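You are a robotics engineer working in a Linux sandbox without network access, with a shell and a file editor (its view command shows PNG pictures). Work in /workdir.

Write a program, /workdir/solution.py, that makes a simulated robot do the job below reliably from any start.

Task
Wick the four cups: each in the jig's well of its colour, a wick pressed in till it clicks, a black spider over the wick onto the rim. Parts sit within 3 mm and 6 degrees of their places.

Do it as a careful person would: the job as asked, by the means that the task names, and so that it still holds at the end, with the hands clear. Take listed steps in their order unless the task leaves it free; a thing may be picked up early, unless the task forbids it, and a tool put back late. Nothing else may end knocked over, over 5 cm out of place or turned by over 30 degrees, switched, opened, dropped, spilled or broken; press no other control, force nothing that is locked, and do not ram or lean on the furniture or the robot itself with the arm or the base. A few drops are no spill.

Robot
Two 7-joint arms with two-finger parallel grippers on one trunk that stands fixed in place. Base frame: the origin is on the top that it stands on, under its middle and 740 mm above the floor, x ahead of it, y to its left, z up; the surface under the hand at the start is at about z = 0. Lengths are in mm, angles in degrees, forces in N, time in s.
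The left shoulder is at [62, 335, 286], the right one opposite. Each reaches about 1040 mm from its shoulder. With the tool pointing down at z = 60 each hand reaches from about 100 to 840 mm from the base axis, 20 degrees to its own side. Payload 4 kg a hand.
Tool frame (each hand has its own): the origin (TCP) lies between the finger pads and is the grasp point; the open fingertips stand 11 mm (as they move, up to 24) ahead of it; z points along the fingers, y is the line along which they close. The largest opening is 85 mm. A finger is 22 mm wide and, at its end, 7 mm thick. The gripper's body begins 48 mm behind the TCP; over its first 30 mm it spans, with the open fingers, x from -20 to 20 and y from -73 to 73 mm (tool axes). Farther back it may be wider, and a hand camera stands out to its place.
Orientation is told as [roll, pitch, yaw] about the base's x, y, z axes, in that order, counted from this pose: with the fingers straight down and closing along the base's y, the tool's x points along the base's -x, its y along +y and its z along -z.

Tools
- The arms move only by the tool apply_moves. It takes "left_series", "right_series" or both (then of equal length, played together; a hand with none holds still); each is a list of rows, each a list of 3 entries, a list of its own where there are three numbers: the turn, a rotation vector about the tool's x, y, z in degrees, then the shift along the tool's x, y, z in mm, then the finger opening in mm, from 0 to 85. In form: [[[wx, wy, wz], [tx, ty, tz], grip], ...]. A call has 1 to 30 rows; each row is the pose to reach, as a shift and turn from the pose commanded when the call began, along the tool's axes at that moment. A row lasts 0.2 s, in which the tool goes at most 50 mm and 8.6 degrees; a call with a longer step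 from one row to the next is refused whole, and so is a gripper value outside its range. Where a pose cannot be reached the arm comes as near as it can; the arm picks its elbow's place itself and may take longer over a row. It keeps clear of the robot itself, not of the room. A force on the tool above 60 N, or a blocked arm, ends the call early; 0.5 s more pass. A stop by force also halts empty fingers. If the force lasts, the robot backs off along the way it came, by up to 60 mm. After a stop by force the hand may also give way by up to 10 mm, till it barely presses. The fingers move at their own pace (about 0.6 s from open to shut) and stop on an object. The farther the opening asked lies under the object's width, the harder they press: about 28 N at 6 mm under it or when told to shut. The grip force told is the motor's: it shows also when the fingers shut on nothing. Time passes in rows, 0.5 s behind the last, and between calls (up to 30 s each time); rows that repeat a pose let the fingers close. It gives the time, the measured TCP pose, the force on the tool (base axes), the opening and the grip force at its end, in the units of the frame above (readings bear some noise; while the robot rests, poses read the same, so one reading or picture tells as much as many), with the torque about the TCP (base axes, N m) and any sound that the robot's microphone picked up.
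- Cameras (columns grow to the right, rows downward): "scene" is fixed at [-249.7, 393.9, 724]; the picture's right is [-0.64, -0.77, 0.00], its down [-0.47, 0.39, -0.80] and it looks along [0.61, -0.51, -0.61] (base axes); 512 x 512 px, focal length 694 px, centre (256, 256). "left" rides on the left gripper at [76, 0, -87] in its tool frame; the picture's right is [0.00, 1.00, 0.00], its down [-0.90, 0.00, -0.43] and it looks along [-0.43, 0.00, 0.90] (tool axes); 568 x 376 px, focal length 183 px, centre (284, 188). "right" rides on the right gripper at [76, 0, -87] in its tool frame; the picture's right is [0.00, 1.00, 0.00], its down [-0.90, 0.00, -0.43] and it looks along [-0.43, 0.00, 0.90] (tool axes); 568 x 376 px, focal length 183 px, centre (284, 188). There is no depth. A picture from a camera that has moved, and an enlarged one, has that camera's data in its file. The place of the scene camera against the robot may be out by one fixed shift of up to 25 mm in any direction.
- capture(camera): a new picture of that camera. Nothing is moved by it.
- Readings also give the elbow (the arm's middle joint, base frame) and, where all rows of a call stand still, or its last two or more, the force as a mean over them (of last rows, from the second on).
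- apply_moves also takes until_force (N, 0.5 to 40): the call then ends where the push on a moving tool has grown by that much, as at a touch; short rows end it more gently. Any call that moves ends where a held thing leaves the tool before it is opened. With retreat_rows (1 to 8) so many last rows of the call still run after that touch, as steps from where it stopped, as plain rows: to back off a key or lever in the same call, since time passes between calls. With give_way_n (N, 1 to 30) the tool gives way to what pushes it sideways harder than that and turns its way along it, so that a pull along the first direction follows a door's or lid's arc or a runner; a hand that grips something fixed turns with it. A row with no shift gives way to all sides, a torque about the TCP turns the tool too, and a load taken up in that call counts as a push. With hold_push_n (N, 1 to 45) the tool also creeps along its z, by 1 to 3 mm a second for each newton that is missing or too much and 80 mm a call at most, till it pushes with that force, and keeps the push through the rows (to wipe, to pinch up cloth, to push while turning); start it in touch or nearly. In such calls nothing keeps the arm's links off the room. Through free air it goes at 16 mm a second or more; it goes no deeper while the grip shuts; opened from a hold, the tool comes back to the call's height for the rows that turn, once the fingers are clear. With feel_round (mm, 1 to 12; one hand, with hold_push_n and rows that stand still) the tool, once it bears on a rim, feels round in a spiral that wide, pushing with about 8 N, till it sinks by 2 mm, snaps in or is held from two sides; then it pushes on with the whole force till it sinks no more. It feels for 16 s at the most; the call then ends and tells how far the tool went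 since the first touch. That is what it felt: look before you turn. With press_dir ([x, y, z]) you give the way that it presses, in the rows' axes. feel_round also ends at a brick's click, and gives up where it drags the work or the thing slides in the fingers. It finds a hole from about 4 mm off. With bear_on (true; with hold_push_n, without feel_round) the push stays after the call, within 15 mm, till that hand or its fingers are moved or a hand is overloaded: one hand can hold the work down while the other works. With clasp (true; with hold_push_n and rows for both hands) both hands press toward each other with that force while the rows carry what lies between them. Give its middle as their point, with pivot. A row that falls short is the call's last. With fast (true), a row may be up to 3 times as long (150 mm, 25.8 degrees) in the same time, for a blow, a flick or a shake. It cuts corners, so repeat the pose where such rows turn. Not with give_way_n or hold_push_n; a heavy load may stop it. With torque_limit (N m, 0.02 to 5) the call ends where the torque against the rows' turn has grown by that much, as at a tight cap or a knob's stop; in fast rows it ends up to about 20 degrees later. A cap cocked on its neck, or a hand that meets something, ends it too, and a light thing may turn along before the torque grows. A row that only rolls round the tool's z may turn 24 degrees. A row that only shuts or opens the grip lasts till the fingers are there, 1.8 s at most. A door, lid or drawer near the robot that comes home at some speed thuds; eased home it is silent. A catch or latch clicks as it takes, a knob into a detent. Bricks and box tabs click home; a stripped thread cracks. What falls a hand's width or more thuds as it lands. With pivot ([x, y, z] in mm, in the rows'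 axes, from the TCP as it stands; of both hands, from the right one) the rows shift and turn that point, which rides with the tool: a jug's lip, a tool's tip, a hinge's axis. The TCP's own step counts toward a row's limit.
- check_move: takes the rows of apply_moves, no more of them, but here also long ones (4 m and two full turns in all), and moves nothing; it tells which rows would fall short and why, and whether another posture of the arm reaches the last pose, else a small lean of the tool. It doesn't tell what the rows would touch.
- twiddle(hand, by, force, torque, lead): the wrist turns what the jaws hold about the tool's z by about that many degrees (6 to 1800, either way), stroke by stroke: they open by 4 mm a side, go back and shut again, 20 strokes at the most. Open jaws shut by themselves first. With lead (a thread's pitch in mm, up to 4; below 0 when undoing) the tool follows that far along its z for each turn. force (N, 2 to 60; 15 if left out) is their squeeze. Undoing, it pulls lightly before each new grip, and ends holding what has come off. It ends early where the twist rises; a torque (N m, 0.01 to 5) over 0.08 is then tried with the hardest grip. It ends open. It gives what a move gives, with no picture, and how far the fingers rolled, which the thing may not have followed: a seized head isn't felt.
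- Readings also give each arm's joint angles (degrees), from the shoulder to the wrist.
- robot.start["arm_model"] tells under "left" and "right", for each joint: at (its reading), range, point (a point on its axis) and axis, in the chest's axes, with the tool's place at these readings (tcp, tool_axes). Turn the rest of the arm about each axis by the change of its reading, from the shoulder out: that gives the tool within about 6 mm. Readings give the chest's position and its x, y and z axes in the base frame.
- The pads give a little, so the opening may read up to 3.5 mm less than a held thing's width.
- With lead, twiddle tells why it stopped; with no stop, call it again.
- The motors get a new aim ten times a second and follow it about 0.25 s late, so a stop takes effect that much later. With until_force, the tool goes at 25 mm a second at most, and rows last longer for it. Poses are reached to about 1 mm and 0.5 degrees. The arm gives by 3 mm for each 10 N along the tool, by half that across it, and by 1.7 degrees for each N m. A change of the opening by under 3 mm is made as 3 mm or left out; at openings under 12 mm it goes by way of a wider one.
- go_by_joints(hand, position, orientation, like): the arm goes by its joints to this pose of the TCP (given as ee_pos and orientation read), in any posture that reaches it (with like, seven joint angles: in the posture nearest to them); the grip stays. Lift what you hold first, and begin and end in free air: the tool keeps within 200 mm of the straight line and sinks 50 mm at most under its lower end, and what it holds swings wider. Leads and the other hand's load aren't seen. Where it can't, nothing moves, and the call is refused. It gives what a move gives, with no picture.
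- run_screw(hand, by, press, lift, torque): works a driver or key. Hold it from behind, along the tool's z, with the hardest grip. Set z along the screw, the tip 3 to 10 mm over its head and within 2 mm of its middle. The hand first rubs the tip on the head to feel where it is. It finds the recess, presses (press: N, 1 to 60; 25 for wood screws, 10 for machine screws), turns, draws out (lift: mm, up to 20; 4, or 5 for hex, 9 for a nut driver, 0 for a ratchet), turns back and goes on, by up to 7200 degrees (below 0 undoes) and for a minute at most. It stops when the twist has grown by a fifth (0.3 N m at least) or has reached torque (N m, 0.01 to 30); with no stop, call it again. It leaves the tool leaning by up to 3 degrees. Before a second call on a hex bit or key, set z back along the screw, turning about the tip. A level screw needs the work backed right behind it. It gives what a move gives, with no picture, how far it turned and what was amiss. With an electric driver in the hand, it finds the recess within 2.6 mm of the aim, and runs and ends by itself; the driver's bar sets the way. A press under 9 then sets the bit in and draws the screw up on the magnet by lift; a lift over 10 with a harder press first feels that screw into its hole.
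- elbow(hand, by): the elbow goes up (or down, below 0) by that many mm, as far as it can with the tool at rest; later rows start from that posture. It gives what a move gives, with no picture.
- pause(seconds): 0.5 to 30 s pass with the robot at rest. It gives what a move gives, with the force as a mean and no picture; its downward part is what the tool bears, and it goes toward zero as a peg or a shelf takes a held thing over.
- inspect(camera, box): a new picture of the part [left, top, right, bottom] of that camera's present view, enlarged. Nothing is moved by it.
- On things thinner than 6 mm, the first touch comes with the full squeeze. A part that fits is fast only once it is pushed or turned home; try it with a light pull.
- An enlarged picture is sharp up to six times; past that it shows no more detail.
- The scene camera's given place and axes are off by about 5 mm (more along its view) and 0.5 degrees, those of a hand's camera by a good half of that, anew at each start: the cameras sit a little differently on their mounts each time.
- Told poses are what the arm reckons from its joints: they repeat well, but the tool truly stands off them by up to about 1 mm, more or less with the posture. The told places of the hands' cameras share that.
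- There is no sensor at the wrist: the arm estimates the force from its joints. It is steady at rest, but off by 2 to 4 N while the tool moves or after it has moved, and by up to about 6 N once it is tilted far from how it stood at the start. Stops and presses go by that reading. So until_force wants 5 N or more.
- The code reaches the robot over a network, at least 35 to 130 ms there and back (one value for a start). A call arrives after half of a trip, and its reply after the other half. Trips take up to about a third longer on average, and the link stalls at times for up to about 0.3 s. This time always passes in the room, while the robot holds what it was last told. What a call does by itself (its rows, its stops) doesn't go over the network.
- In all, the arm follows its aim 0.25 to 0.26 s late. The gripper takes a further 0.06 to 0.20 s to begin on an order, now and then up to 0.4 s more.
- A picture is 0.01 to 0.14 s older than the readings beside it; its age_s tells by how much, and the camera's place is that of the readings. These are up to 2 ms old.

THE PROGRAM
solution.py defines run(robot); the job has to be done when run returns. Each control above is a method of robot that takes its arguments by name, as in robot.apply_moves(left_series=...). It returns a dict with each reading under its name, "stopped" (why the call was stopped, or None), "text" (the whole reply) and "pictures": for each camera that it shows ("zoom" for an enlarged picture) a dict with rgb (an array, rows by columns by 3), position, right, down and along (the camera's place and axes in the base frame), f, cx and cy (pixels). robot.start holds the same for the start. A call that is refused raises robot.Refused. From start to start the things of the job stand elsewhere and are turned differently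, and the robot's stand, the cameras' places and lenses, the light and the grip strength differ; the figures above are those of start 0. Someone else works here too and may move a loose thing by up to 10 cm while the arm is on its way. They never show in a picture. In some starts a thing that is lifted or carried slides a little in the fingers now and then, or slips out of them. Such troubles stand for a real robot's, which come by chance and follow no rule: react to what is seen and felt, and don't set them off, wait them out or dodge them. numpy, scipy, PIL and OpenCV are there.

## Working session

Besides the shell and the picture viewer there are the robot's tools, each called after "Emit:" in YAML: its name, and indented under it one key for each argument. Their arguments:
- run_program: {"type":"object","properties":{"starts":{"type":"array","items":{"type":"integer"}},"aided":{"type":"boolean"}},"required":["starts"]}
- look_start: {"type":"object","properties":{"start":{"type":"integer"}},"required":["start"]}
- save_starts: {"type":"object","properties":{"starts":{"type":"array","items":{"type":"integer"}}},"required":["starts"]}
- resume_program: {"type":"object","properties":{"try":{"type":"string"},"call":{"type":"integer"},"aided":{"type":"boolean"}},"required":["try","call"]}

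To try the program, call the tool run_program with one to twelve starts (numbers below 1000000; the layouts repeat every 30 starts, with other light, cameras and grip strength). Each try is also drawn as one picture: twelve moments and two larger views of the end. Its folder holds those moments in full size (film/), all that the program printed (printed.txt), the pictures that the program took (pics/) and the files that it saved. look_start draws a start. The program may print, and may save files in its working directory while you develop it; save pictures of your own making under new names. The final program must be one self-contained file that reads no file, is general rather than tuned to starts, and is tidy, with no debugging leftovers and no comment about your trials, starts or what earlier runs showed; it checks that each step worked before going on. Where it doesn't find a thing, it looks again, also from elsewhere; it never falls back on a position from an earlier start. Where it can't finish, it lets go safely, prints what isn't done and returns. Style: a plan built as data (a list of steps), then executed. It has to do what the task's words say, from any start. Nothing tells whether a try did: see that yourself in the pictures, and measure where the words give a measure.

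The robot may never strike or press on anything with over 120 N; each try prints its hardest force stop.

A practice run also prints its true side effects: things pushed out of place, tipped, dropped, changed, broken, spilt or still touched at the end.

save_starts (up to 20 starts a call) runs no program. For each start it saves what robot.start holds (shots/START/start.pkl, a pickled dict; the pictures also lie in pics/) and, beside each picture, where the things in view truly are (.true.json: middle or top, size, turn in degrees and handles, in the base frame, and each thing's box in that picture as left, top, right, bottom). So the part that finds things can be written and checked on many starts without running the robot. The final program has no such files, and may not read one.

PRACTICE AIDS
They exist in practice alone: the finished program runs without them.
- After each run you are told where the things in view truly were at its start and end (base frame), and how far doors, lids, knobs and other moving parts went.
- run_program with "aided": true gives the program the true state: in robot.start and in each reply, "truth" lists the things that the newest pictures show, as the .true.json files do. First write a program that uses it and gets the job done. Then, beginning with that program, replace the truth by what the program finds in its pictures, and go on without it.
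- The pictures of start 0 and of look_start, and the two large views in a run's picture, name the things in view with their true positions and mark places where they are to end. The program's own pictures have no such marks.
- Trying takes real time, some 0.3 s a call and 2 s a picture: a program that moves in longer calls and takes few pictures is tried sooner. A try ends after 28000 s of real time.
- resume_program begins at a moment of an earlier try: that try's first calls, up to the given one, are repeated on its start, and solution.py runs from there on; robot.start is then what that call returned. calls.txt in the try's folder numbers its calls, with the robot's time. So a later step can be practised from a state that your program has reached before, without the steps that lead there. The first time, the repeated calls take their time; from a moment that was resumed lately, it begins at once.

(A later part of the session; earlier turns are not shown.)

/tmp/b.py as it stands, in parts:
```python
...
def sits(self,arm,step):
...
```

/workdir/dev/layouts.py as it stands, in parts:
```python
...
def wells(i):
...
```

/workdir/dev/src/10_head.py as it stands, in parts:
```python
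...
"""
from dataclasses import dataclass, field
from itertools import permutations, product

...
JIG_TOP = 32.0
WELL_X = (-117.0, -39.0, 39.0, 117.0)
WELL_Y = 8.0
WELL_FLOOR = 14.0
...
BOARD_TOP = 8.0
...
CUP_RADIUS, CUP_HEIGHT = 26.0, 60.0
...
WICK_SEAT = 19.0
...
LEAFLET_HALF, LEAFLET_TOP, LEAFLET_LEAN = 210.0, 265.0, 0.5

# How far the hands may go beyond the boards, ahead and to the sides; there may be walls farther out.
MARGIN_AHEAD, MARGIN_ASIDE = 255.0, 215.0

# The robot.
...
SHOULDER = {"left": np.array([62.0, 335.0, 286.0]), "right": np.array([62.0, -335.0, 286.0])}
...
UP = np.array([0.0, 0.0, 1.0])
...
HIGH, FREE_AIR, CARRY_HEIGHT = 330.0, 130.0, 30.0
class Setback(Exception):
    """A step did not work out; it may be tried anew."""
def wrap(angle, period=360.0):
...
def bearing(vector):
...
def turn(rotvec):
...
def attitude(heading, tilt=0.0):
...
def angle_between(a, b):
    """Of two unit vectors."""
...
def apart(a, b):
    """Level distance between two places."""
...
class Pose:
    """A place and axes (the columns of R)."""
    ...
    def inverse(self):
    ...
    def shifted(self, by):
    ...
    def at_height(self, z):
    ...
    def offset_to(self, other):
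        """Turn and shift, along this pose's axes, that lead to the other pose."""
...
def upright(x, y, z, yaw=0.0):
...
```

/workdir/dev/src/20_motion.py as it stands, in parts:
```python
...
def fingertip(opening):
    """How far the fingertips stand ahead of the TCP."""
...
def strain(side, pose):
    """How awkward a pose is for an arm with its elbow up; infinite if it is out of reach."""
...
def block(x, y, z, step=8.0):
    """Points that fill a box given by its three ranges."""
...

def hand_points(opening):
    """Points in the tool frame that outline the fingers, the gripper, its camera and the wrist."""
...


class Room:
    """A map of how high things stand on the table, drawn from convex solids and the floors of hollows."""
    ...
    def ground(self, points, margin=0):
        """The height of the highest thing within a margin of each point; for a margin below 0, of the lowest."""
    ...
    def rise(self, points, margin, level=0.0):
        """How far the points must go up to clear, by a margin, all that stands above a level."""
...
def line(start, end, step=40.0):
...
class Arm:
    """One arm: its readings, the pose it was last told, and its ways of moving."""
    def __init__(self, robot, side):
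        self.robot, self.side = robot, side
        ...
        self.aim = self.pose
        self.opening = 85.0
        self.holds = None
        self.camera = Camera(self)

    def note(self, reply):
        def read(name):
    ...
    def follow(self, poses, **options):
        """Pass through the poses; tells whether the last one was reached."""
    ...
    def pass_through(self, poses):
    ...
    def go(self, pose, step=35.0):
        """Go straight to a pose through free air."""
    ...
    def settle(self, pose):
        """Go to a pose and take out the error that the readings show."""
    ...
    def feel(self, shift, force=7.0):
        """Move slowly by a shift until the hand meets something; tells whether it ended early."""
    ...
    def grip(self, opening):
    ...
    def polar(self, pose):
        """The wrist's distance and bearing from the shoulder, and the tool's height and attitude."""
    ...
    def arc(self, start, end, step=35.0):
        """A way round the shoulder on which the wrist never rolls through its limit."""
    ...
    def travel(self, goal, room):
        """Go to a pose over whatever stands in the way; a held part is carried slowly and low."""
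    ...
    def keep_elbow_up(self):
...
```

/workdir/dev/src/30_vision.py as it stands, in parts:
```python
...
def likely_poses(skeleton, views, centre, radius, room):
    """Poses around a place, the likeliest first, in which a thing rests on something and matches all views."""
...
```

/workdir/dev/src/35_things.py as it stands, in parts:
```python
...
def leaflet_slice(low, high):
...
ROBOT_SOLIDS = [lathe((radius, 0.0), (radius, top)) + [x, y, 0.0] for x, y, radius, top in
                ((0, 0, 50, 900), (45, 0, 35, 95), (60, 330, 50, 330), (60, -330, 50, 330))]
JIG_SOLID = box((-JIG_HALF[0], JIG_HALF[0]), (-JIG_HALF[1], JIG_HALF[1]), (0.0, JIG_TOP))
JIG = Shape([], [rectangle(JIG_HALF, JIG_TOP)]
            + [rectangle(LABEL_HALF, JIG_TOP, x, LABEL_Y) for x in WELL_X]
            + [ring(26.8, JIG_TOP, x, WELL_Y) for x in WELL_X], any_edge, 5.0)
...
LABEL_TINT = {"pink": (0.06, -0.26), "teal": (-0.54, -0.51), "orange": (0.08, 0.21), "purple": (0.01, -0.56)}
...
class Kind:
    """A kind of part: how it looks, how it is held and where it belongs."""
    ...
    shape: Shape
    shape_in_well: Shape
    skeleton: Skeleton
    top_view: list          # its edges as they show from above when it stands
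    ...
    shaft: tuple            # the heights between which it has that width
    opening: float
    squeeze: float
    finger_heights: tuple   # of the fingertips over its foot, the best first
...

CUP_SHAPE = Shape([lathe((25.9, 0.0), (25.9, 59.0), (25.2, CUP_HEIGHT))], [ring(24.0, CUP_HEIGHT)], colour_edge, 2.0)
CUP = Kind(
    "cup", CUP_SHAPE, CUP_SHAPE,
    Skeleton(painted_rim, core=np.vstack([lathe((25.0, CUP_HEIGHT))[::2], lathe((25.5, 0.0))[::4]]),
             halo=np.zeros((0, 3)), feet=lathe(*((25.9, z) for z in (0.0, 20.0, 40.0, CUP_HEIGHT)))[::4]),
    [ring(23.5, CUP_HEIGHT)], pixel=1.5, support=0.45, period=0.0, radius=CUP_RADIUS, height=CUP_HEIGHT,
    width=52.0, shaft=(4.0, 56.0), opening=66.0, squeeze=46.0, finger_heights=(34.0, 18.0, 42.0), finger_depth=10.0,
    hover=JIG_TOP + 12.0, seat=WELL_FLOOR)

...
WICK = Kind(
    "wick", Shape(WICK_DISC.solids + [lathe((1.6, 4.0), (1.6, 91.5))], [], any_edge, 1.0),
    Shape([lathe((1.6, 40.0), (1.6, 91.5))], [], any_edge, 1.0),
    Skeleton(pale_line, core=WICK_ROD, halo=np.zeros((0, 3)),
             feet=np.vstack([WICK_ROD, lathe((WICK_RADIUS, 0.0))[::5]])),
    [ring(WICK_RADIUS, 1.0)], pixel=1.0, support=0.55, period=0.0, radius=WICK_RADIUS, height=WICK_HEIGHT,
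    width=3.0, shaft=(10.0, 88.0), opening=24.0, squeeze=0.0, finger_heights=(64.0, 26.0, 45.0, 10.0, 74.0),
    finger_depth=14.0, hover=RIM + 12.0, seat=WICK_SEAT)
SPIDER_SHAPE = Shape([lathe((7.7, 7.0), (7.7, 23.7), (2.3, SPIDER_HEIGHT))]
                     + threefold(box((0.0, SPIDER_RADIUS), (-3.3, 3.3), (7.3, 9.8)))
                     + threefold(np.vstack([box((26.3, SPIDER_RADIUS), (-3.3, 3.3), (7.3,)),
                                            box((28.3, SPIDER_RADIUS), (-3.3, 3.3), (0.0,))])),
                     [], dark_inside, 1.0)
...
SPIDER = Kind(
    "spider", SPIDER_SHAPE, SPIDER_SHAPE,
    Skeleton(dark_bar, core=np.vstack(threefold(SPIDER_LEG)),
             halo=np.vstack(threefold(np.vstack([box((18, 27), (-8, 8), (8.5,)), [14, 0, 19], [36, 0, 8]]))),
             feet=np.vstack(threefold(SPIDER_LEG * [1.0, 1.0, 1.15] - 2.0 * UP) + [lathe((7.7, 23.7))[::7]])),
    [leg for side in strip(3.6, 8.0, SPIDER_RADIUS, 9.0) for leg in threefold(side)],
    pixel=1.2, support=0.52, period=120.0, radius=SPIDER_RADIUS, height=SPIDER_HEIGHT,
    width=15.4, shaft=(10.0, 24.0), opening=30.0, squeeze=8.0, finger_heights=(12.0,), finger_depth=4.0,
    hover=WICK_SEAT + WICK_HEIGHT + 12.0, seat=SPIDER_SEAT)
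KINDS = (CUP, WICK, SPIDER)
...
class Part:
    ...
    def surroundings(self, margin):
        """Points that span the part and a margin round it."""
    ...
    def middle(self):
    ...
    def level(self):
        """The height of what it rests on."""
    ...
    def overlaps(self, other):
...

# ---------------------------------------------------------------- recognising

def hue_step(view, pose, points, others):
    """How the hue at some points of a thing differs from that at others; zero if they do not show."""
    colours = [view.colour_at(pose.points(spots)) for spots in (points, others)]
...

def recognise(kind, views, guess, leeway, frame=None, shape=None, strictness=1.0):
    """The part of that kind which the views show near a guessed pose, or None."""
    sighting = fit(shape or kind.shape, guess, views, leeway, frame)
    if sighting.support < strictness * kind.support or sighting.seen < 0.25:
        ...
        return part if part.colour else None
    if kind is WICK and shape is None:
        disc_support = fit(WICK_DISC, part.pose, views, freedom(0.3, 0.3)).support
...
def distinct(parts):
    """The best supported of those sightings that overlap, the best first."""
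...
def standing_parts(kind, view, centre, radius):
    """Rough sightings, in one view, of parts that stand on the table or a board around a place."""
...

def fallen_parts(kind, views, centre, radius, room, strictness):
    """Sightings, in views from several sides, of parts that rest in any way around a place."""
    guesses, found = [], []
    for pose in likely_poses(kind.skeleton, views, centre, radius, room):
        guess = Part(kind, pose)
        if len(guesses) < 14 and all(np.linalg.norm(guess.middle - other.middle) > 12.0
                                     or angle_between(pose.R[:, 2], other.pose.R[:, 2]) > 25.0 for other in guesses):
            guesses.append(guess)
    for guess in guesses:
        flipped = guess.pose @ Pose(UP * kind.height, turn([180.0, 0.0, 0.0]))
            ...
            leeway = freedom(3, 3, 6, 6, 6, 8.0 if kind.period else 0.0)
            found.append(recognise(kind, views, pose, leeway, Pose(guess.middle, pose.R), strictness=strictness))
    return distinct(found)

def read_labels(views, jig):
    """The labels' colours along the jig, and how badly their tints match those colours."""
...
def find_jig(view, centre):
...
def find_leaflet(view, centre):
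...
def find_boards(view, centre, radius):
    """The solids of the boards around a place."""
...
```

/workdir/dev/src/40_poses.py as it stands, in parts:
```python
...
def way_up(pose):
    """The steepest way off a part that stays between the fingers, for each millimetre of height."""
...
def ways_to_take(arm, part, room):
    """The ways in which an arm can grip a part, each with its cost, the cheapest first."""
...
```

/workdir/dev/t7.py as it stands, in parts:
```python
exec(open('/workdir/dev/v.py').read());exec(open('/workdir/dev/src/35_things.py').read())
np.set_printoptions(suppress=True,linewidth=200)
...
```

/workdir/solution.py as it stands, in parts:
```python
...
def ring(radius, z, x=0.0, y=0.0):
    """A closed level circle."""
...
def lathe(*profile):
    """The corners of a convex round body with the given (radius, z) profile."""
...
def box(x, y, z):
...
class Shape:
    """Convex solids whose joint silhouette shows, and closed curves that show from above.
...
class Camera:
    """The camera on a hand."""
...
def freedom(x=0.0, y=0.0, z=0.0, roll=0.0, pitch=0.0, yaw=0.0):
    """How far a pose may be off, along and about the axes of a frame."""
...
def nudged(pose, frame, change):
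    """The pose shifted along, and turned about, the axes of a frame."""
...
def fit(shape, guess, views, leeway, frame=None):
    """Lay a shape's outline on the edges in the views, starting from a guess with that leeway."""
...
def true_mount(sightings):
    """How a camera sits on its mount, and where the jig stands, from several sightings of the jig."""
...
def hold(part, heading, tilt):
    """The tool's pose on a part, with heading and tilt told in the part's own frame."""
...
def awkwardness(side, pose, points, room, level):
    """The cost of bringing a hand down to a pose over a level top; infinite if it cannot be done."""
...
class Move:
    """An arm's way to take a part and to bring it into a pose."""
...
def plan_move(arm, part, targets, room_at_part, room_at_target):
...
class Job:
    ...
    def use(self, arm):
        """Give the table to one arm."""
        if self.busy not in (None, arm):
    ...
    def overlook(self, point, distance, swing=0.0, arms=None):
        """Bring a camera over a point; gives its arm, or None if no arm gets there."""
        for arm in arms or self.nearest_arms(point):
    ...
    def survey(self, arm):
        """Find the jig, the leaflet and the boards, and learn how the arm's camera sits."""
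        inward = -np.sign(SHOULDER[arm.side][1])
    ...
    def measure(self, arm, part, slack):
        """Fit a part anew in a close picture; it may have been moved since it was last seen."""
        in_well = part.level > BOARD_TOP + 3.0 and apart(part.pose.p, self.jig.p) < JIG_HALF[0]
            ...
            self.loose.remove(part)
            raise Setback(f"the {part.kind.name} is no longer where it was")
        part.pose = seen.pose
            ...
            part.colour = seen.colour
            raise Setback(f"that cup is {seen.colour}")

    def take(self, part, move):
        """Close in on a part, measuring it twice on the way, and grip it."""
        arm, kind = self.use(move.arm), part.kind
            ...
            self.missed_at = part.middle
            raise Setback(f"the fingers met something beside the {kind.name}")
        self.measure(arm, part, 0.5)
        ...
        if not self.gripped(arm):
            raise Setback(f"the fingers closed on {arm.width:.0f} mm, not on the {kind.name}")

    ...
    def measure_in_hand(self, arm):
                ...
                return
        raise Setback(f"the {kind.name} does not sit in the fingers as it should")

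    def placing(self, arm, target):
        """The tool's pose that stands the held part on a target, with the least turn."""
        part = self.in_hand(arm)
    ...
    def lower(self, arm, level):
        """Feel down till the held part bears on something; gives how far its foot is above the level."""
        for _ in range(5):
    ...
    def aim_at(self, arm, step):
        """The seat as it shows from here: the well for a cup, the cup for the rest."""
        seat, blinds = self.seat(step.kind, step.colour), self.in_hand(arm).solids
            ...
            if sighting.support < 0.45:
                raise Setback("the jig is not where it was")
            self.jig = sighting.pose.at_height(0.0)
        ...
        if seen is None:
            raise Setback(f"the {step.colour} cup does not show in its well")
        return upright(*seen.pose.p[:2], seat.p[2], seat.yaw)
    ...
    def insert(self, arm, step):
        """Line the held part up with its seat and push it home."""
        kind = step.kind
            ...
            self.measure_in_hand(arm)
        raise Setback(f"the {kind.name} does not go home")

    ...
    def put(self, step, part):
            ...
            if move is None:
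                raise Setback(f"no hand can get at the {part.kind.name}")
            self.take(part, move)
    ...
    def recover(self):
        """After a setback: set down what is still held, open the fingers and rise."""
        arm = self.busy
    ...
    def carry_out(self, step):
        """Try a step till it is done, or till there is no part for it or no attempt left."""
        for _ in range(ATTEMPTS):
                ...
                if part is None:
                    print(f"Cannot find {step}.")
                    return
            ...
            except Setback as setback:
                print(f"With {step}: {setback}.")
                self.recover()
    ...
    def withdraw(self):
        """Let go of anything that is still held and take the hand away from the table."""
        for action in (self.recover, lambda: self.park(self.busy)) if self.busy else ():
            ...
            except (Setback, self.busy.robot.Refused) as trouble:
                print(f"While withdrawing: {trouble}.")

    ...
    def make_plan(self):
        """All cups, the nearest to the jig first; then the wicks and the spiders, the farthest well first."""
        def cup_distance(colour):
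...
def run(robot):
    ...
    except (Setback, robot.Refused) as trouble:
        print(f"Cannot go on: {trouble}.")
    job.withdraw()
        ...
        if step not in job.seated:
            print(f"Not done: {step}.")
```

```bash
cd /workdir && python3 - <<'EOF'
import re
def sub(f,a,b):
    s=open(f).read(); assert s.count(a)==1,(f,a,s.count(a)); open(f,'w').write(s.replace(a,b))
f='dev/src/10_head.py'
sub(f,"from dataclasses import dataclass, field\n","from dataclasses import dataclass, field, replace\nfrom functools import lru_cache\n")
f='dev/src/20_motion.py'
sub(f,"def hand_points(opening):","@lru_cache(maxsize=None)\ndef hand_points(opening):")
f='dev/src/35_things.py'
sub(f,"    shape_in_well: Shape\n","")
sub(f,"    opening: float\n","    openings: tuple         # of the fingers on their way to it, the best first\n")
sub(f,'''CUP_SHAPE = Shape([lathe((25.9, 0.0), (25.9, 59.0), (25.2, CUP_HEIGHT))], [ring(24.0, CUP_HEIGHT)], colour_edge, 2.0)
CUP = Kind(
    "cup", CUP_SHAPE, CUP_SHAPE,
''','''CUP = Kind(
    "cup", Shape([lathe((25.9, 0.0), (25.9, 59.0), (25.2, CUP_HEIGHT))], [ring(24.0, CUP_HEIGHT)], colour_edge, 2.0),
''')
sub(f,'''    width=52.0, shaft=(4.0, 56.0), opening=66.0, squeeze=46.0, finger_heights=(34.0, 18.0, 42.0), finger_depth=10.0,
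    hover=JIG_TOP + 12.0, seat=WELL_FLOOR)''','''    width=52.0, shaft=(4.0, 56.0), openings=(66.0, 59.0), squeeze=46.0, finger_heights=(34.0, 18.0, 42.0),
    finger_depth=10.0, hover=JIG_TOP + 12.0, seat=WELL_FLOOR)''')
sub(f,"    Shape([lathe((1.6, 40.0), (1.6, 91.5))], [], any_edge, 1.0),\n","")
sub(f,'''    width=3.0, shaft=(10.0, 88.0), opening=24.0, squeeze=0.0, finger_heights=(64.0, 26.0, 45.0, 10.0, 74.0),''','''    width=3.0, shaft=(10.0, 88.0), openings=(24.0, 13.0), squeeze=0.0, finger_heights=(64.0, 26.0, 45.0, 10.0, 74.0),''')
sub(f,'"spider", SPIDER_SHAPE, SPIDER_SHAPE,','"spider", SPIDER_SHAPE,')
sub(f,'''    width=15.4, shaft=(10.0, 24.0), opening=30.0, squeeze=8.0, finger_heights=(12.0,), finger_depth=4.0,''','''    width=15.4, shaft=(10.0, 24.0), openings=(30.0, 23.0), squeeze=8.0, finger_heights=(12.0,), finger_depth=4.0,''')
sub(f,"def recognise(kind, views, guess, leeway, frame=None, shape=None, strictness=1.0):","def recognise(kind, views, guess, leeway, frame=None, strictness=1.0):")
sub(f,"fit(shape or kind.shape, guess, views, leeway, frame)","fit(kind.shape, guess, views, leeway, frame)")
sub(f,"if kind is WICK and shape is None:","if kind is WICK:")
sub(f,'''def fallen_parts(kind, views, centre, radius, room, strictness):
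    """Sightings, in views from several sides, of parts that rest in any way around a place."""
    guesses, found = [], []
    for pose in likely_poses(kind.skeleton, views, centre, radius, room):
        guess = Part(kind, pose)
        if len(guesses) < 14 and all(np.linalg.norm(guess.middle - other.middle) > 12.0
                                     or angle_between(pose.R[:, 2], other.pose.R[:, 2]) > 25.0 for other in guesses):
            guesses.append(guess)
''','''def fallen_parts(kind, views, centre, radius, room, known, strictness):
    """Sightings, in views from several sides, of parts other than the known ones that rest in any way near a place."""
    def is_new(part):
        return part is not None and not any(part.overlaps(other) for other in known)
    guesses, found = [], []
    for guess in filter(is_new, (Part(kind, pose) for pose in likely_poses(kind.skeleton, views, centre, radius, room))):
        if len(guesses) < 14 and all(np.linalg.norm(guess.middle - other.middle) > 12.0 or angle_between(
                guess.pose.R[:, 2], other.pose.R[:, 2]) > 25.0 for other in guesses):
            guesses.append(guess)
''')
sub(f,'''            found.append(recognise(kind, views, pose, leeway, Pose(guess.middle, pose.R), strictness=strictness))
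    return distinct(found)''','''            found.append(recognise(kind, views, pose, leeway, Pose(guess.middle, pose.R), strictness))
    return distinct(filter(is_new, found))''')
EOF
cat > dev/src/45_table.py <<'EOF'


# ---------------------------------------------------------------- what is known

@dataclass(frozen=True)
class Step:
    """Put a part of this kind into the well of this colour."""
    kind: Kind
    colour: str

    def __str__(self):
        return f"the {self.kind.name} for the {self.colour} well"


class Table:
    """The things on the table, as far as they have been seen, and the steps that are done."""

    def __init__(self):
        self.jig = self.leaflet = None
        self.boards, self.wells = [], {}
        self.loose, self.done = [], []
        self.lost_at = {}

    def seat(self, step):
        return self.jig @ upright(self.wells[step.colour], WELL_Y, step.kind.seat, 90.0)

    def is_due(self, step):
        """Whether a step is the next one for its well."""
        return step.kind is next((kind for kind in KINDS if Step(kind, step.colour) not in self.done), None)

    def is_home(self, step, part):
        seat, period = self.seat(step), step.kind.period
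        return (part.colour in (None, step.colour) and apart(part.pose.p, seat.p) < 5.0
                and abs(part.pose.p[2] - seat.p[2]) < 2.5 and part.pose.lean < 4.5
                and not (period and abs(wrap(part.pose.yaw - seat.yaw, period)) > 4.5))

    def missing(self, kind):
        return sum(thing.kind is kind for thing in self.loose + self.done) < len(WELL_X)

    def lose(self, part):
        """Forget a part, but for where to look for it."""
        self.loose = [other for other in self.loose if other is not part]
        self.lost_at[part.kind] = part.middle

    def parts_for(self, step):
        """The loose parts that may serve for a step, the nearest to its seat first."""
        parts = [part for part in self.loose
                 if part.kind is step.kind and (part.lies or part.colour in (None, step.colour))]
        return sorted(parts, key=lambda part: apart(part.middle, self.seat(step).p))

    def in_the_way(self, step):
        """The loose parts that have come to rest in, or on, a step's well."""
        return [part for part in self.loose if part.middle[2] > JIG_TOP
                and min(apart(point, self.seat(step).p) for point in part.shaft) < CUP_RADIUS + part.kind.width / 2]

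    def seated(self, except_colour=None):
        return [Part(step.kind, self.seat(step)) for step in self.done if step.colour != except_colour]

    def extent(self):
        """The corners of the area that the work takes up."""
        corners = np.vstack(self.boards + [LEAST_WORK_AREA])
        return corners.min(0), corners.max(0)

    def areas(self, near):
        """Places whose surroundings cover the table, the nearest first."""
        low, high = self.extent()
        places = block((130.0, high[0] + 110.0), (low[1] - 50.0, high[1] + 50.0), (0.0, 0.0), 230.0)
        return sorted(places, key=lambda place: apart(place, near))

    def leaflet_solids(self):
        heights = np.linspace(0.0, LEAFLET_TOP, 14) if self.leaflet else []
        return [self.leaflet.points(leaflet_slice(low, high)) for low, high in zip(heights, heights[1:])]

    def tops(self):
        return self.boards + ([self.jig.points(JIG_SOLID)] if self.jig else [])

    def solids(self, except_part=None):
        parts = [part for part in self.loose + self.seated() if part is not except_part]
        return self.leaflet_solids() + self.tops() + solids_of(parts)

    def hurdles(self):
        """What a hand has to pass over."""
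        return Room(self.solids())

    def room(self, except_part=None):
        """What a hand has to keep clear of, with the robot itself and the bounds of the work."""
        low, high = self.extent()
        far, tall = (-2000.0, 2000.0), (0.0, 2000.0)
        bounds = [box((high[0] + MARGIN_AHEAD, far[1]), far, tall), box(far, (far[0], low[1] - MARGIN_ASIDE), tall),
                  box(far, (high[1] + MARGIN_ASIDE, far[1]), tall)]
        return Room(self.solids(except_part) + ROBOT_SOLIDS + bounds)

    def rests(self):
        """What a part can come to rest on: the tops and the seated cups, with their hollows."""
        cups = [part for part in self.seated() if part.kind is CUP]
        hollows = [self.jig.points(ring(23.0, WICK_SEAT, x, WELL_Y) if Step(CUP, colour) in self.done
                                   else ring(30.0, WELL_FLOOR, x, WELL_Y)) for colour, x in self.wells.items()]
        return Room(self.tops() + solids_of(cups), hollows)

    def free_spots(self, part, keep_lying=False):
        """Targets for a part on flat, free ground near it and near the jig, the handiest first."""
        (_, right, _), (ahead, left, _) = self.extent()
        points = block((150.0, ahead + 60.0), (right, left), (0.0, 0.0), 35.0)
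        room, reach = self.room(), part.kind.height / 2 + 12.0 if keep_lying else part.kind.radius + 12.0
        points[:, 2] = room.ground(points)
        free = ((room.ground(points, reach) == points[:, 2]) & (room.ground(points, -reach) == points[:, 2])
                & (room.ground(points, reach + 16.0) <= BOARD_TOP))
        spots = []
        for point in sorted(points[free], key=lambda point: apart(point, part.middle) + apart(point, self.jig.p)):
            handy = any(strain(side, Pose(point + 50.0 * UP, attitude(bearing(point - shoulder)))) < 8.0
                        for side, shoulder in SHOULDER.items())
            if handy and all(apart(point, spot) > 60.0 for spot in spots):
                spots.append(point)
        rest = Pose(UP * (part.pose.p[2] - part.level), part.pose.R) if keep_lying else Pose(np.zeros(3))
        return [(0.03 * (apart(spot, part.middle) + apart(spot, self.jig.p)), rest.shifted(spot), range(0, 360, 20))
                for spot in spots[:14]]
EOF
cat > dev/src/50_job.py <<'EOF'


# ---------------------------------------------------------------- the job

SCAN_RADIUS, HUNT_RADIUS = 190.0, 150.0
SURVEY_POSES = ((330.0, 60.0, 0.0), (380.0, 0.0, 35.0), (280.0, 120.0, 60.0), (420.0, 150.0, 10.0))
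ATTEMPTS, ROUNDS = 6, 3


class Job:
    """The two arms at the table: how they look for parts and how they handle them."""

    def __init__(self, robot):
        self.arms = {side: Arm(robot, side) for side in SHOULDER}
        self.busy = self.arms["right"]
        self.table = Table()
        self.first_side = 0.0

    # ---- getting about

    def park(self, arm):
        arm.opening = 85.0
        arm.travel(arm.parking, self.table.hurdles())

    def use(self, arm):
        """Give the table to one arm."""
        if arm is not self.busy:
            self.park(self.busy)
        self.busy = arm
        return arm

    def nearest_arms(self, point):
        return sorted(self.arms.values(),
                      key=lambda arm: apart(point, SHOULDER[arm.side]) - 100.0 * (arm is self.busy))

    def overlook(self, point, distance, swing=0.0, side=None, arms=None):
        """Bring a camera over a point; gives its arm, or None if no arm gets there."""
        for arm in arms or self.nearest_arms(point):
            arm.opening = 85.0
            pose = lookout(arm, self.table.room(), point, distance, swing, side)
            if pose:
                try:
                    self.use(arm).travel(pose, self.table.hurdles())
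                    return arm
                except Setback as setback:
                    print(f"While looking about: {setback}.")
        return None

    # ---- looking

    def survey(self, arm):
        """Find the jig, the leaflet and the boards, and learn how the arm's camera sits."""
        table, outward = self.table, np.sign(SHOULDER[arm.side][1])
        for x, y, heading in SURVEY_POSES:
            arm.opening = 85.0
            self.use(arm).travel(Pose(np.array([x, outward * y, HIGH]), attitude(-outward * heading, -8.0)),
                                 table.hurdles())
            view = arm.camera.look()
            table.leaflet = table.leaflet or find_leaflet(view, (520.0, 0.0))
            close = arm.camera.look(box((50, 500), (-280, 280), (JIG_TOP,)), solids_of(table.seated()))
            sighting = find_jig(close, (280.0, 0.0))
            if sighting and self.calibrate(arm, sighting):
                view.eye = view.told @ arm.camera.mount
                table.boards = max(table.boards, find_boards(view, (300.0, 0.0), 560.0), key=len)
                return

    def calibrate(self, arm, first):
        """Look at the jig from three sides; tells whether the views agree on it and on its labels."""
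        rough, sightings = upright(*first.pose.p[:2], 0.0, first.pose.yaw), [first]
        for swing in (-65.0, 0.0, 65.0):
            if self.overlook(rough.p + UP * JIG_TOP, 270.0, swing, arms=[arm]):
                view = arm.camera.look(rough.points(JIG_SOLID), solids_of(self.table.seated()))
                sightings.append(fit(JIG, rough, [view], freedom(7, 7, 7, 0.6, 0.6, 1.2)))
        sightings = [sighting for sighting in sightings if sighting.support > 0.5]
        if len(sightings) < 3:
            return False
        mount, jig, miss = true_mount(sightings)
        colours, mismatch = read_labels([match[0] for sighting in sightings for match in sighting.matches], jig)
        if miss > 0.9 or mismatch > 0.28:
            return False
        arm.camera.mount, self.table.jig, self.table.wells = mount, jig, dict(zip(colours, WELL_X))
        return True

    def scan(self, place, kind):
        """Look over an area from above and note anew which parts of a kind stand in it."""
        table, centre = self.table, np.array([place[0], place[1], BOARD_TOP])
        arm = self.overlook(centre, 330.0)
        if arm is None:
            return
        blinds, rests = ROBOT_SOLIDS + table.leaflet_solids() + solids_of(table.seated()), table.rests()
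        view, found = arm.camera.look(ring(SCAN_RADIUS - 20.0, 30.0, *centre[:2]), blinds), []
        for rough in standing_parts(kind, view, centre, SCAN_RADIUS):
            ray = rough.middle - view.eye.p
            guess = rough.pose.shifted(ray / ray[2] * (rests.ground(rough.middle) - rough.level))
            leeway = freedom(3, 3, 1.5, yaw=4.0 if kind.period else 0.0)
            found.append(recognise(kind, [arm.camera.look(rough.surroundings(12.0), blinds)], guess, leeway))
        fallen = [part for part in table.loose if not part.stands_free]
        found = [part for part in distinct(found) if not any(part.overlaps(other) for other in fallen)]
        outdated = [part for part in table.loose if part.kind is kind and part.stands_free and (
            apart(part.middle, centre) < SCAN_RADIUS - 40.0 or any(part.overlaps(new) for new in found))]
        table.loose = found + [part for part in table.loose if part not in outdated]

    def search(self, place, kind, radius, distance, strictness):
        """The unknown parts of a kind that show around a place, in views from four new sides."""
        table, centre, views = self.table, np.array([place[0], place[1], max(place[2], 20.0)]), []
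        self.first_side = (self.first_side + 34.0) % 90.0
        for side in self.first_side + np.arange(0.0, 360.0, 90.0):
            arm = self.overlook(centre, distance, side=side)
            if arm:
                span = ring(max(radius - 10.0, kind.height), centre[2] + 10.0, *centre[:2])
                views.append(arm.camera.look(span, ROBOT_SOLIDS + table.leaflet_solids()))
        if len(views) < 2:
            return []
        return fallen_parts(kind, views, centre, radius, table.rests(), table.loose + table.seated(), strictness)

    def hunt(self, place, kind):
        """Look for missing parts around a place, however they lie: first from afar, then from close by."""
        likely = [part.middle for part in self.search(place, kind, HUNT_RADIUS, 290.0, 0.6)[:3]]
        for spot in likely + [place]:
            if self.table.missing(kind):
                self.table.loose += self.search(spot, kind, 45.0, 220.0, 0.8)[:1]

    def find(self, step, thorough):
        """The loose parts for a step: looked for where they were last seen, then all over the table."""
        table, kind = self.table, step.kind
        centre = table.lost_at.pop(kind, None)
        if centre is not None:
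            for look in (self.hunt, self.scan) if thorough else (self.scan, self.hunt):
                if table.missing(kind):
                    look(centre, kind)
        centre = next((part.middle for part in table.parts_for(step)), table.jig.p if centre is None else centre)
        looks = (self.scan, self.hunt)
        for look, place in [*product(looks, [centre]), *product(looks, table.areas(centre))]:
            look(place, kind)
            if table.parts_for(step):
                break
        return table.parts_for(step)

    # ---- taking a part

    def plan(self, part, *choices):
        """A move that brings a part to a target, of the first choice of targets that allows one; or None."""
        room, ways = self.table.room(part), {}
        for targets, arm in product(choices, self.nearest_arms(part.middle)):
            if arm not in ways:
                ways[arm] = ways_to_take(arm, part, room)[:300]
            move = plan_move(part, ways[arm], targets, room)
            if move:
                return move
        return None

    def measure(self, arm, part, slack):
        """Fit a part anew in a close picture; it may have been moved since it was last seen."""
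        leeway = (slack if part.stands_free else 0.4) * freedom(4, 4, 3, 2, 2, 5.0 if part.kind.period else 0.0)
        view = arm.camera.look(part.surroundings(10.0))
        seen = recognise(part.kind, [view], part.pose, leeway, Pose(part.middle, part.pose.R))
        if seen is None and part.stands_free:
            raise Setback(f"the {part.kind.name} is no longer where it was")
        if seen and seen.colour != part.colour and not part.lies:
            raise Setback(f"that cup is {seen.colour}")
        part.pose = (seen or part).pose

    def take(self, part, move):
        """Close in on a part, measuring it twice on the way, and grip it."""
        arm, kind = self.use(move.arm), part.kind
        arm.opening = move.opening

        def grasp(height=0.0):
            pose = (part.pose if part.pose.lean > 3.0 else upright(*part.pose.p, part.pose.yaw)) @ move.held.inverse()
            return pose.shifted(way_up(pose) * height)
        arm.travel(grasp(60.0), self.table.hurdles())
        self.table.lose(part)
        self.measure(arm, part, 1.0)
        arm.settle(grasp(45.0))
        for _ in range(3):
            touched = arm.feel(way_up(arm.aim) * (grasp().p[2] - arm.aim.p[2]))
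            if not touched:
                break
        if arm.pose.p[2] > grasp().p[2] + 3.0:
            raise Setback(f"the fingers met something beside the {kind.name}")
        self.measure(arm, part, 0.5)
        goal = grasp(max(0.0, arm.pose.p[2] + 0.5 - grasp().p[2]) if touched or not part.stands_free else 0.0)
        if np.linalg.norm(goal.p - arm.pose.p) > 1.0:
            arm.settle(goal)
        arm.grip(kind.squeeze)
        arm.holds, arm.release = Part(kind, goal.inverse() @ grasp() @ move.held, part.colour), move.opening
        if not arm.grips:
            raise Setback(f"the fingers closed on {arm.width:.0f} mm, not on the {kind.name}")

    def measure_in_hand(self, arm):
        """See how the part sits between the fingers now; it may have slid, or swung about the pinch."""
        part, kind = arm.load, arm.holds.kind
        axis, across = part.pose.R[:, 2], arm.pose.R[:, 1]
        pinch = arm.pose.points(UP * (fingertip(kind.width) - kind.finger_depth))
        frame = Pose(pinch, np.column_stack([np.cross(across, axis), across, axis]))
        leeway = freedom(1.5, 0.7, 3.0, 0.7, 2.0, 6.0 if kind.period else 0.0)
        far = [nudged(part.pose.shifted(-slide * axis), frame, freedom(pitch=swing))
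               for slide, swing in product((0.0, 10.0, 20.0, -10.0), range(-36, 37, 12))]
        for guesses, slack, margin in (([part.pose], 1.0, 10.0), ([part.pose], 3.0, 15.0), (far, 2.0, 40.0)):
            view = arm.camera.look(part.surroundings(margin))
            seen = distinct(recognise(kind, [view], guess, slack * leeway, frame) for guess in guesses)
            if seen and seen[0].support > kind.support + 0.05 and arm.grips:
                arm.holds.pose = arm.pose.inverse() @ seen[0].pose
                return
        raise Setback(f"the {kind.name} does not sit in the fingers as it should")

    # ---- putting it down

    def placing(self, arm, target):
        """The tool's pose that stands the held part on a target, with the least turn."""
        part = arm.load
        turning = wrap(target.yaw - part.pose.yaw, part.kind.period) if part.kind.period else 0.0
        return upright(*target.p, part.pose.yaw + turning) @ arm.holds.pose.inverse()

    def carry(self, arm, target):
        arm.travel(target @ arm.holds.pose.inverse(), self.table.hurdles())

    def line_up(self, arm, target, height):
        """Hold the part upright at a height over a target, if the hand has room to go down there."""
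        pose = self.placing(arm, target)
        if awkwardness(arm.side, pose, arm.release, self.table.room()) == np.inf:
            raise Setback(f"there is no room to put the {arm.holds.kind.name} down as it is held")
        arm.settle(pose.shifted(UP * height))

    def lower(self, arm, level):
        """Feel down till the held part bears on something; gives how far its foot is above the level."""
        for _ in range(5):
            before = arm.load.pose.p[2] - level
            arm.feel(-UP * (before + 4.0))
            above = arm.load.pose.p[2] - level
            if above < 1.8 or before - above < 1.0:
                break
        return above

    def let_go(self, arm):
        """Open the fingers and rise clear; the part is then to be looked for there."""
        self.table.lose(arm.load)
        arm.go(arm.aim.at_height(arm.pose.p[2]))
        arm.grip(arm.release)
        arm.holds = None
        arm.go(arm.aim.shifted(way_up(arm.aim) * 65.0), 20.0)

    def set_down(self, arm, target):
        """Put the held part on a free spot."""
        self.carry(arm, target.shifted(UP * CARRY_HEIGHT))
        if target.lean < 1.0:
            self.measure_in_hand(arm)
            self.line_up(arm, target, 15.0)
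        self.lower(arm, target.p[2])
        self.let_go(arm)

    def aim_at(self, arm, step):
        """The seat as it shows from here: the well for a cup, the cup for the rest."""
        table, seat = self.table, self.table.seat(step)
        if step.kind is CUP:
            view = arm.camera.look(ring(95.0, JIG_TOP, *seat.p[:2]), solids_of([arm.load] + table.seated()))
            sighting = fit(JIG, table.jig, [view], freedom(2.5, 2.5, 1.0, yaw=0.8), Pose(seat.p))
            if sighting.support < 0.45:
                raise Setback("the jig is not where it was")
            table.jig = sighting.pose.at_height(0.0)
            return table.seat(step)
        cup = Part(CUP, table.seat(Step(CUP, step.colour)))
        seen = recognise(CUP, [arm.camera.look(cup.surroundings(8.0), arm.load.solids)], cup.pose,
                         freedom(2.5, 2.5, 1.0))
        if seen is None:
            raise Setback(f"the {step.colour} cup does not show in its well")
        return upright(*seen.pose.p[:2], seat.p[2], seat.yaw)

    def press(self, arm):
        """Push the wick down, a little at a time; tells whether it clicked."""
        arm.rest()
        idle, start = arm.force[2], arm.pose.p[2]
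        while not any("snap" in sound or "click" in sound for sound in arm.heard):
            if arm.force[2] - idle > 40.0 or arm.aim.p[2] < start - 24.0 or arm.pose.p[2] < start - 8.0:
                return False
            arm.go(arm.aim.shifted(-UP * 2.0))
        return True

    def insert(self, arm, step):
        """Line the held part up with its seat and push it home."""
        kind = step.kind
        for _ in range(3):
            self.measure_in_hand(arm)
            seat = self.aim_at(arm, step)
            self.line_up(arm, seat, kind.hover - 5.0 - kind.seat)
            arm.heard = []
            above = self.lower(arm, seat.p[2])
            if not arm.grips:
                break
            if self.press(arm) if kind is WICK and above < 5.0 else above < 2.5:
                return
            arm.go(self.placing(arm, seat.at_height(kind.hover)), 10.0)
        raise Setback(f"the {kind.name} does not go home")

    def verify(self, step):
        """Check that a cup or a spider sits in its seat: from here and, failing that, from two other sides."""
        table, kind, seat, part = self.table, step.kind, self.table.seat(step), None
        for swing in (None, 50.0, -50.0):
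            arm = self.busy if swing is None else self.overlook(seat.p + UP * 20.0, 230.0, swing)
            if arm:
                view = arm.camera.look(Part(kind, seat).surroundings(10.0), solids_of(table.seated(step.colour)))
                part = recognise(kind, [view], seat, freedom(3, 3, 3, 2, 2, 8.0 if kind.period else 0.0)) or part
            if part and table.is_home(step, part):
                return
        if part:
            table.loose.append(part)
        table.lost_at[kind] = seat.p
        raise Setback(f"the {kind.name} does not sit right")

    # ---- the steps

    def put(self, step, parts):
        """Carry out a step; a part that lies, is hard to reach or is in the way goes to a free spot first."""
        table, seat = self.table, self.table.seat(step)
        for part in table.in_the_way(step) or parts:
            if part in parts and step.kind is not WICK and table.is_home(step, part):
                table.loose.remove(part)
                table.done.append(step)
                return
            turns = np.arange(0.0, 360.0, step.kind.period or 15.0)
            direct = [(0.0, seat, turns)] if part in parts and not part.lies else []
            move = self.plan(part, direct, table.free_spots(part), table.free_spots(part, keep_lying=True))
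            if move:
                break
        else:
            table.lose(part)
            raise Setback(f"no hand can get at the {part.kind.name}")
        self.take(part, move)
        if apart(move.target.p, seat.p) > 1.0:
            self.set_down(move.arm, move.target)
            return
        self.carry(move.arm, move.target.at_height(step.kind.hover))
        self.insert(move.arm, step)
        self.let_go(move.arm)
        if step.kind is not WICK:
            self.verify(step)
        del table.lost_at[step.kind]
        table.done.append(step)

    def put_back(self, arm):
        """Bring a held part over a free spot, upright if that can be done."""
        part, way = arm.load, [(0.0, Move(arm, arm.release, arm.holds.pose))]
        for keep_lying in (False, True):
            move = plan_move(part, way, self.table.free_spots(part, keep_lying), self.table.room())
            if move:
                self.carry(arm, move.target.shifted(UP * CARRY_HEIGHT))
                return

    def recover(self):
        """After a setback: set down what is still held, open the fingers and rise."""
        arm = self.busy
        arm.rest()
        arm.aim = arm.pose
        for needed, action in ((lambda: arm.grips, lambda: self.put_back(arm)),
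                               (lambda: arm.grips, lambda: self.lower(arm, arm.load.pose.p[2] - arm.load.level)),
                               (lambda: arm.holds, lambda: self.let_go(arm))):
            try:
                if needed():
                    action()
            except Setback as setback:
                print(f"While letting go: {setback}.")
        arm.follow(line(arm.aim, arm.aim.at_height(max(arm.aim.p[2], FREE_AIR + 25.0))))

    def carry_out(self, step):
        """Try a step till it is done, or till there is no part for it or no attempt left."""
        for attempt in range(ATTEMPTS):
            if not self.table.is_due(step):
                return
            try:
                parts = self.find(step, thorough=attempt > 1)
                if not parts:
                    print(f"Cannot find {step}.")
                    return
                self.put(step, parts)
            except Setback as setback:
                print(f"With {step}: {setback}.")
                self.recover()

    def review(self):
        """Look at every well once more; a cup or a spider on top that does not sit right is to be put again."""
        for step in {step.colour: step for step in self.table.done}.values():
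            try:
                if step.kind is not WICK and self.overlook(self.table.seat(step).p + UP * 20.0, 230.0):
                    self.verify(step)
            except Setback as setback:
                print(f"With {step}: {setback}.")
                self.table.done.remove(step)

    def unfold(self):
        """Bring both hands from where they start to their parking places."""
        for arm in self.arms.values():
            arm.go(arm.aim.at_height(max(arm.aim.p[2], HIGH + 10.0)))
            arm.pass_through(arm.arc(arm.aim, arm.parking))
            arm.keep_elbow_up()

    def take_stock(self):
        """Let each arm find the jig and look over the boards on its side."""
        for arm in (self.arms["right"], self.arms["left"]):
            self.survey(arm)
            side = np.sign(SHOULDER[arm.side][1])
            places = [board.mean(0) for board in self.table.boards if board.mean(0)[1] * side > 0]
            for place, kind in product(places or [(300.0, 300.0 * side)], KINDS) if self.table.jig else ():
                if self.table.missing(kind):
                    self.scan(place, kind)
        if self.table.jig is None:
            raise Setback("the jig is nowhere to be seen")

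    def withdraw(self):
        """Let go of anything that is still held and take the hand away from the table."""
        try:
            self.recover()
            self.park(self.busy)
        except (Setback, self.busy.robot.Refused) as trouble:
            print(f"While withdrawing: {trouble}.")


def make_plan(table):
    """All cups, the nearest to the jig first; then the wicks and the spiders, the farthest well first."""
    stock = np.mean([part.middle for part in table.loose if part.kind is not CUP] or [table.jig.p], axis=0)

    def cup_distance(colour):
        return min((apart(part.middle, table.jig.p) for part in table.loose if part.colour == colour), default=np.inf)
    far_first = sorted(table.wells, key=lambda colour: -apart(table.seat(Step(CUP, colour)).p, stock))
    return ([Step(CUP, colour) for colour in sorted(table.wells, key=cup_distance)]
            + [Step(kind, colour) for kind in (WICK, SPIDER) for colour in far_first])


def run(robot):
    job = Job(robot)
    plan = [Step(kind, colour) for kind in KINDS for colour in LABEL_TINT]
    try:
        job.unfold()
        for _ in range(ROUNDS):
            job.take_stock()
            plan = make_plan(job.table)
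            for step in plan:
                job.carry_out(step)
            job.review()
            if all(step in job.table.done for step in plan):
                break
    except (Setback, robot.Refused) as trouble:
        print(f"Cannot go on: {trouble}.")
    job.withdraw()
    for step in plan:
        if step not in job.table.done:
            print(f"Not done: {step}.")
EOF
python3 - <<'EOF'
def sub(f,a,b):
    s=open(f).read(); assert s.count(a)==1,(f,a,s.count(a)); open(f,'w').write(s.replace(a,b))
f='/workdir/dev/src/20_motion.py'
sub(f,'''        self.opening = 85.0
        self.holds = None
        self.camera = Camera(self)
''','''        self.parking = Pose(np.array([330.0, SHOULDER[side][1], HIGH]), attitude(0.0))
        self.opening = 85.0     # as last told
        self.holds = None       # a part, with its pose in the tool frame
        self.release = 85.0     # the opening that lets go of it
        self.camera = Camera(self)

    @property
    def grips(self):
        """Whether the fingers are closed on the part that they should hold."""
        return self.holds is not None and self.holds.kind.squeeze + 1.5 < self.width < self.holds.kind.width + 3.0

    @property
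    def load(self):
        """The held part, with its pose in the base frame."""
        return replace(self.holds, pose=self.pose @ self.holds.pose)
''')
f='/workdir/dev/src/35_things.py'
sub(f,'''

# ---------------------------------------------------------------- recognising
''','''

def solids_of(parts):
    return [solid for part in parts for solid in part.solids]


# ---------------------------------------------------------------- recognising
''')
f='/workdir/dev/src/10_head.py'
sub(f,'''# How far the hands may go beyond the boards, ahead and to the sides; there may be walls farther out.
MARGIN_AHEAD, MARGIN_ASIDE = 255.0, 215.0
''','''# The work takes up the boards and at least this area; farther from it than the margins there may be walls.
LEAST_WORK_AREA = np.array([[150.0, -335.0, 0.0], [395.0, 335.0, 0.0]])
MARGIN_AHEAD, MARGIN_ASIDE = 255.0, 215.0
''')
EOF
cat > dev/debug.py <<'EOF'


# ---- dev logging
import pickle, time, traceback
_LOG = open('dev.log', 'w'); _VIEWS = []; _T = {'t': 0, 'n': 0}
np.set_printoptions(suppress=True, linewidth=200, precision=1)
def dlog(*a): print(f"{_T['t']:6.1f} p{_T['n']:03d}", *a, file=_LOG, flush=True)
def _fmt(x):
    if isinstance(x, Part): return f"{x.colour or ''} {x.kind.name}@{np.round(x.pose.p,1)} yaw{x.pose.yaw:.0f} lean{x.pose.lean:.1f} s{x.support:.2f}"
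    if isinstance(x, Pose): return f"{np.round(x.p,1)} yaw{x.yaw:.1f}"
    if isinstance(x, Move):
        g = x.target @ x.held.inverse(); return f"{x.arm.side} open{x.opening:.0f} tcp@{x.held.inverse().p} to {_fmt(x.target)} lean{x.target.lean:.0f} polar{np.round(x.arm.polar(g))}"
    if isinstance(x, Arm): return f"{x.side[0]}{np.round(x.pose.p,1)} w{x.width}"
    if isinstance(x, Kind): return x.name
    if isinstance(x, (list, tuple)): return '[' + ', '.join(_fmt(y) for y in x[:12]) + ']'
    if isinstance(x, float): return f"{x:.1f}"
    return str(x)[:80]
def _wrap(cls, name, after=None):
    f = getattr(cls, name)
    def g(self, *a, **k):
        t = time.process_time()
        try: r = f(self, *a, **k)
        except Setback as e:
            dlog('  !', name, e); raise
        t = time.process_time() - t
        dlog(name, after(self, r, *a) if after else _fmt(a) + ' -> ' + _fmt(r), f'cpu{t:.0f}' if t > 2 else ''); return r
    setattr(cls, name, g)
_note = Arm.note
def _n(self, reply):
    _note(self, reply); _T['t'] = reply.get('time', 0)
    if reply.get('heard'): dlog('    heard', reply['heard'])
    if reply['stopped'] and 'as much as was asked' not in reply['stopped']: dlog('    STOP', reply['stopped'][:90], self.pose.p, self.width)
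    if any('out of reach' in k for k in reply): dlog('    SHORT', self.side, self.polar(self.pose), self.joints)
Arm.note = _n
_wrap(Job, 'calibrate', lambda s, r, arm, f: f"{r} {arm.camera.mount.p} jig {_fmt(s.table.jig)} {list(s.table.wells)}")
_wrap(Job, 'survey', lambda s, r, arm: f"leaflet {s.table.leaflet and _fmt(s.table.leaflet)} boards {[b.mean(0)[:2] for b in s.table.boards]}")
_wrap(Job, 'scan', lambda s, r, c, kind: f"{np.round(c[:2])} " + _fmt([p for p in s.table.loose if p.kind is kind]))
_wrap(Job, 'search', lambda s, r, c, kind, rad, *a: f"{np.round(c)} r{rad} " + _fmt(r[:5]))
_wrap(Job, 'plan', lambda s, r, p, *a: _fmt(p) + ' -> ' + _fmt(r) + (f" from polar{np.round(r.arm.polar(p.pose @ r.held.inverse()))} roll{(p.pose @ r.held.inverse()).R[2,1]:.2f}" if r else ''))
_wrap(Job, 'measure', lambda s, r, arm, p, k: _fmt(p))
_wrap(Job, 'take', lambda s, r, p, m: _fmt(m.arm))
_mih = Job.measure_in_hand
def _m(self, arm):
    b = arm.holds.pose
    try: _mih(self, arm)
    except Setback as e: dlog('  !', e); raise
    a = arm.holds.pose; dlog('in hand', 'shift', a.p - b.p, 'turn', b.offset_to(a)[0])
Job.measure_in_hand = _m
_wrap(Job, 'aim_at', lambda s, r, *a: _fmt(r))
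_wrap(Job, 'lower', lambda s, r, arm, l: f"above {r:.1f} F{arm.force}")
_wrap(Job, 'press', lambda s, r, arm: f"{r} F{arm.force} foot {arm.load.pose.p}")
_wrap(Table, 'is_home', lambda s, r, st, p: f"{r} {st} {_fmt(p)} seat {_fmt(s.seat(st))}")
_wrap(Job, 'recover', lambda s, r: f"{_fmt(s.busy)} lost {[(k.name, v) for k, v in s.table.lost_at.items()]}")
class _Rec:
    def __init__(self, robot):
        self.r = robot; self.Refused = robot.Refused; self.start = robot.start; self.n = 0
        self.f = open('replies.pkl', 'wb'); self.dump('start', {}, robot.start)
    def dump(self, name, kw, rep):
        d = dict(rep); d['pictures'] = {c: {k: v for k, v in p.items() if k != 'rgb'} for c, p in rep.get('pictures', {}).items()}
        d.pop('text', None); pickle.dump((self.n, name, kw, d), self.f); self.f.flush()
    def __getattr__(self, name):
        def call(**kw):
            self.n += 1; _T['n'] = self.n
            try: rep = getattr(self.r, name)(**kw)
            except self.Refused as e:
                self.dump(name, kw, {'refused': str(e)}); raise
            self.dump(name, kw, rep); return rep
        return call
_run = run
def run(robot):
    t = time.process_time()
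    try: _run(robot if hasattr(type(robot), 'replay') else _Rec(robot))
    except Exception:
        dlog(traceback.format_exc()); raise
    finally: dlog('END cpu', round(time.process_time() - t))
EOF
dev/build.sh dev/debug.py; python3 -m pyflakes solution.py 2>&1 | head
```

```text
1801 solution.py
python3.13: No module named pyflakes
```

```bash
cd /workdir && python3 - <<'EOF'
def sub(f,a,b):
    s=open(f).read(); assert s.count(a)==1,(f,a,s.count(a)); open(f,'w').write(s.replace(a,b))
f='/workdir/dev/src/50_job.py'
sub(f,'''        table, kind = self.table, step.kind
        centre = table.lost_at.pop(kind, None)
        if centre is not None:
            for look in (self.hunt, self.scan) if thorough else (self.scan, self.hunt):
                if table.missing(kind):
                    look(centre, kind)
        centre = next((part.middle for part in table.parts_for(step)), table.jig.p if centre is None else centre)
        looks = (self.scan, self.hunt)
        for look, place in [*product(looks, [centre]), *product(looks, table.areas(centre))]:
            look(place, kind)
''','''        table, looks = self.table, (self.scan, self.hunt)
        centre = table.lost_at.get(step.kind, table.jig.p)
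        for (kind, place), look in product(table.lost_at.items(), reversed(looks) if thorough else looks):
            if table.missing(kind):
                look(place, kind)
        table.lost_at = {}
        centre = next((part.middle for part in table.parts_for(step)), centre)
        for look, place in [*product(looks, [centre]), *product(looks, table.areas(centre))]:
            look(place, step.kind)
''')
EOF
cat > dev/pl.py <<'EOF'
import sys,time,pickle,glob
for f in sorted(glob.glob('/workdir/dev/src/*.py')): exec(open(f).read())
np.set_printoptions(suppress=True,linewidth=200,precision=1)
K={k.name:k for k in KINDS}
P=lambda p:None if p is None else Pose(np.array(p[0]),np.array(p[1]))
def mkjob(run):
    s=run.split('_start')[1]
    st=pickle.load(open(glob.glob(f'/workdir/runs/01[34]_start{s}/state*.pkl')[0],'rb'))
    j=Job.__new__(Job); j.table=t=Table(); j.arms={}
    for side in SHOULDER:
        a=Arm.__new__(Arm); a.side=side; a.joints=np.zeros(7); j.arms[side]=a
    j.busy=j.arms[st['busy']]
    t.jig,t.leaflet,t.boards,t.wells=P(st['jig']),P(st['leaflet']),[np.array(b) for b in st['boards']],st['wells']
    t.done=[Step(K[k],c) for k,c,_ in st['seated']]
    return j
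if __name__=='__main__':
  kind=K[sys.argv[1]]
  for run,L in pickle.load(open(f'/workdir/dev/found_{kind.name}.pkl','rb')).items():
    j=mkjob(run); t=j.table
    t.loose=distinct([Part(kind,Pose(p,R),c,s) for p,R,c,s in L])
    for part in t.loose:
        t0=time.time(); step=Step(kind,list(t.wells)[0]); seat=t.seat(step)
        if kind is not CUP: t.done=[s for s in t.done if s.kind is CUP]
        direct=[(0.0,seat,np.arange(0,360,kind.period or 15.))] if not part.lies else []
        m=j.plan(part,direct,t.free_spots(part),t.free_spots(part,True))
        rel=t.jig.inverse().points(part.middle)
        d='NONE'
        if m:
            g=part.pose@m.held.inverse(); h=m.target@m.held.inverse()
            d=f"{m.arm.side[0]} open{m.opening:.0f} tcp{m.held.inverse().p} from{np.round(m.arm.polar(g))} roll{g.R[2,1]:.2f} to {'seat' if apart(m.target.p,seat.p)<1 else np.round(m.target.p)} L{m.target.lean:.0f} {np.round(m.arm.polar(h))}"
        print(run[:3],f'{time.time()-t0:.1f}s rel{np.round(rel)} L{part.pose.lean:.0f}',d,flush=True)
EOF
python3 dev/h4.py wick 015 016 017 018 019 020 026 029 > /tmp/w.txt 2>&1; tail -3 /tmp/w.txt
```

```text
    t0=time.time();found=fallen_parts(kind,views,centre,150,room,0.6)
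                         ~~~~~~~~~~~~^^^^^^^^^^^^^^^^^^^^^^^^^^^^^^^^
TypeError: fallen_parts() missing 1 required positional argument: 'strictness'
```

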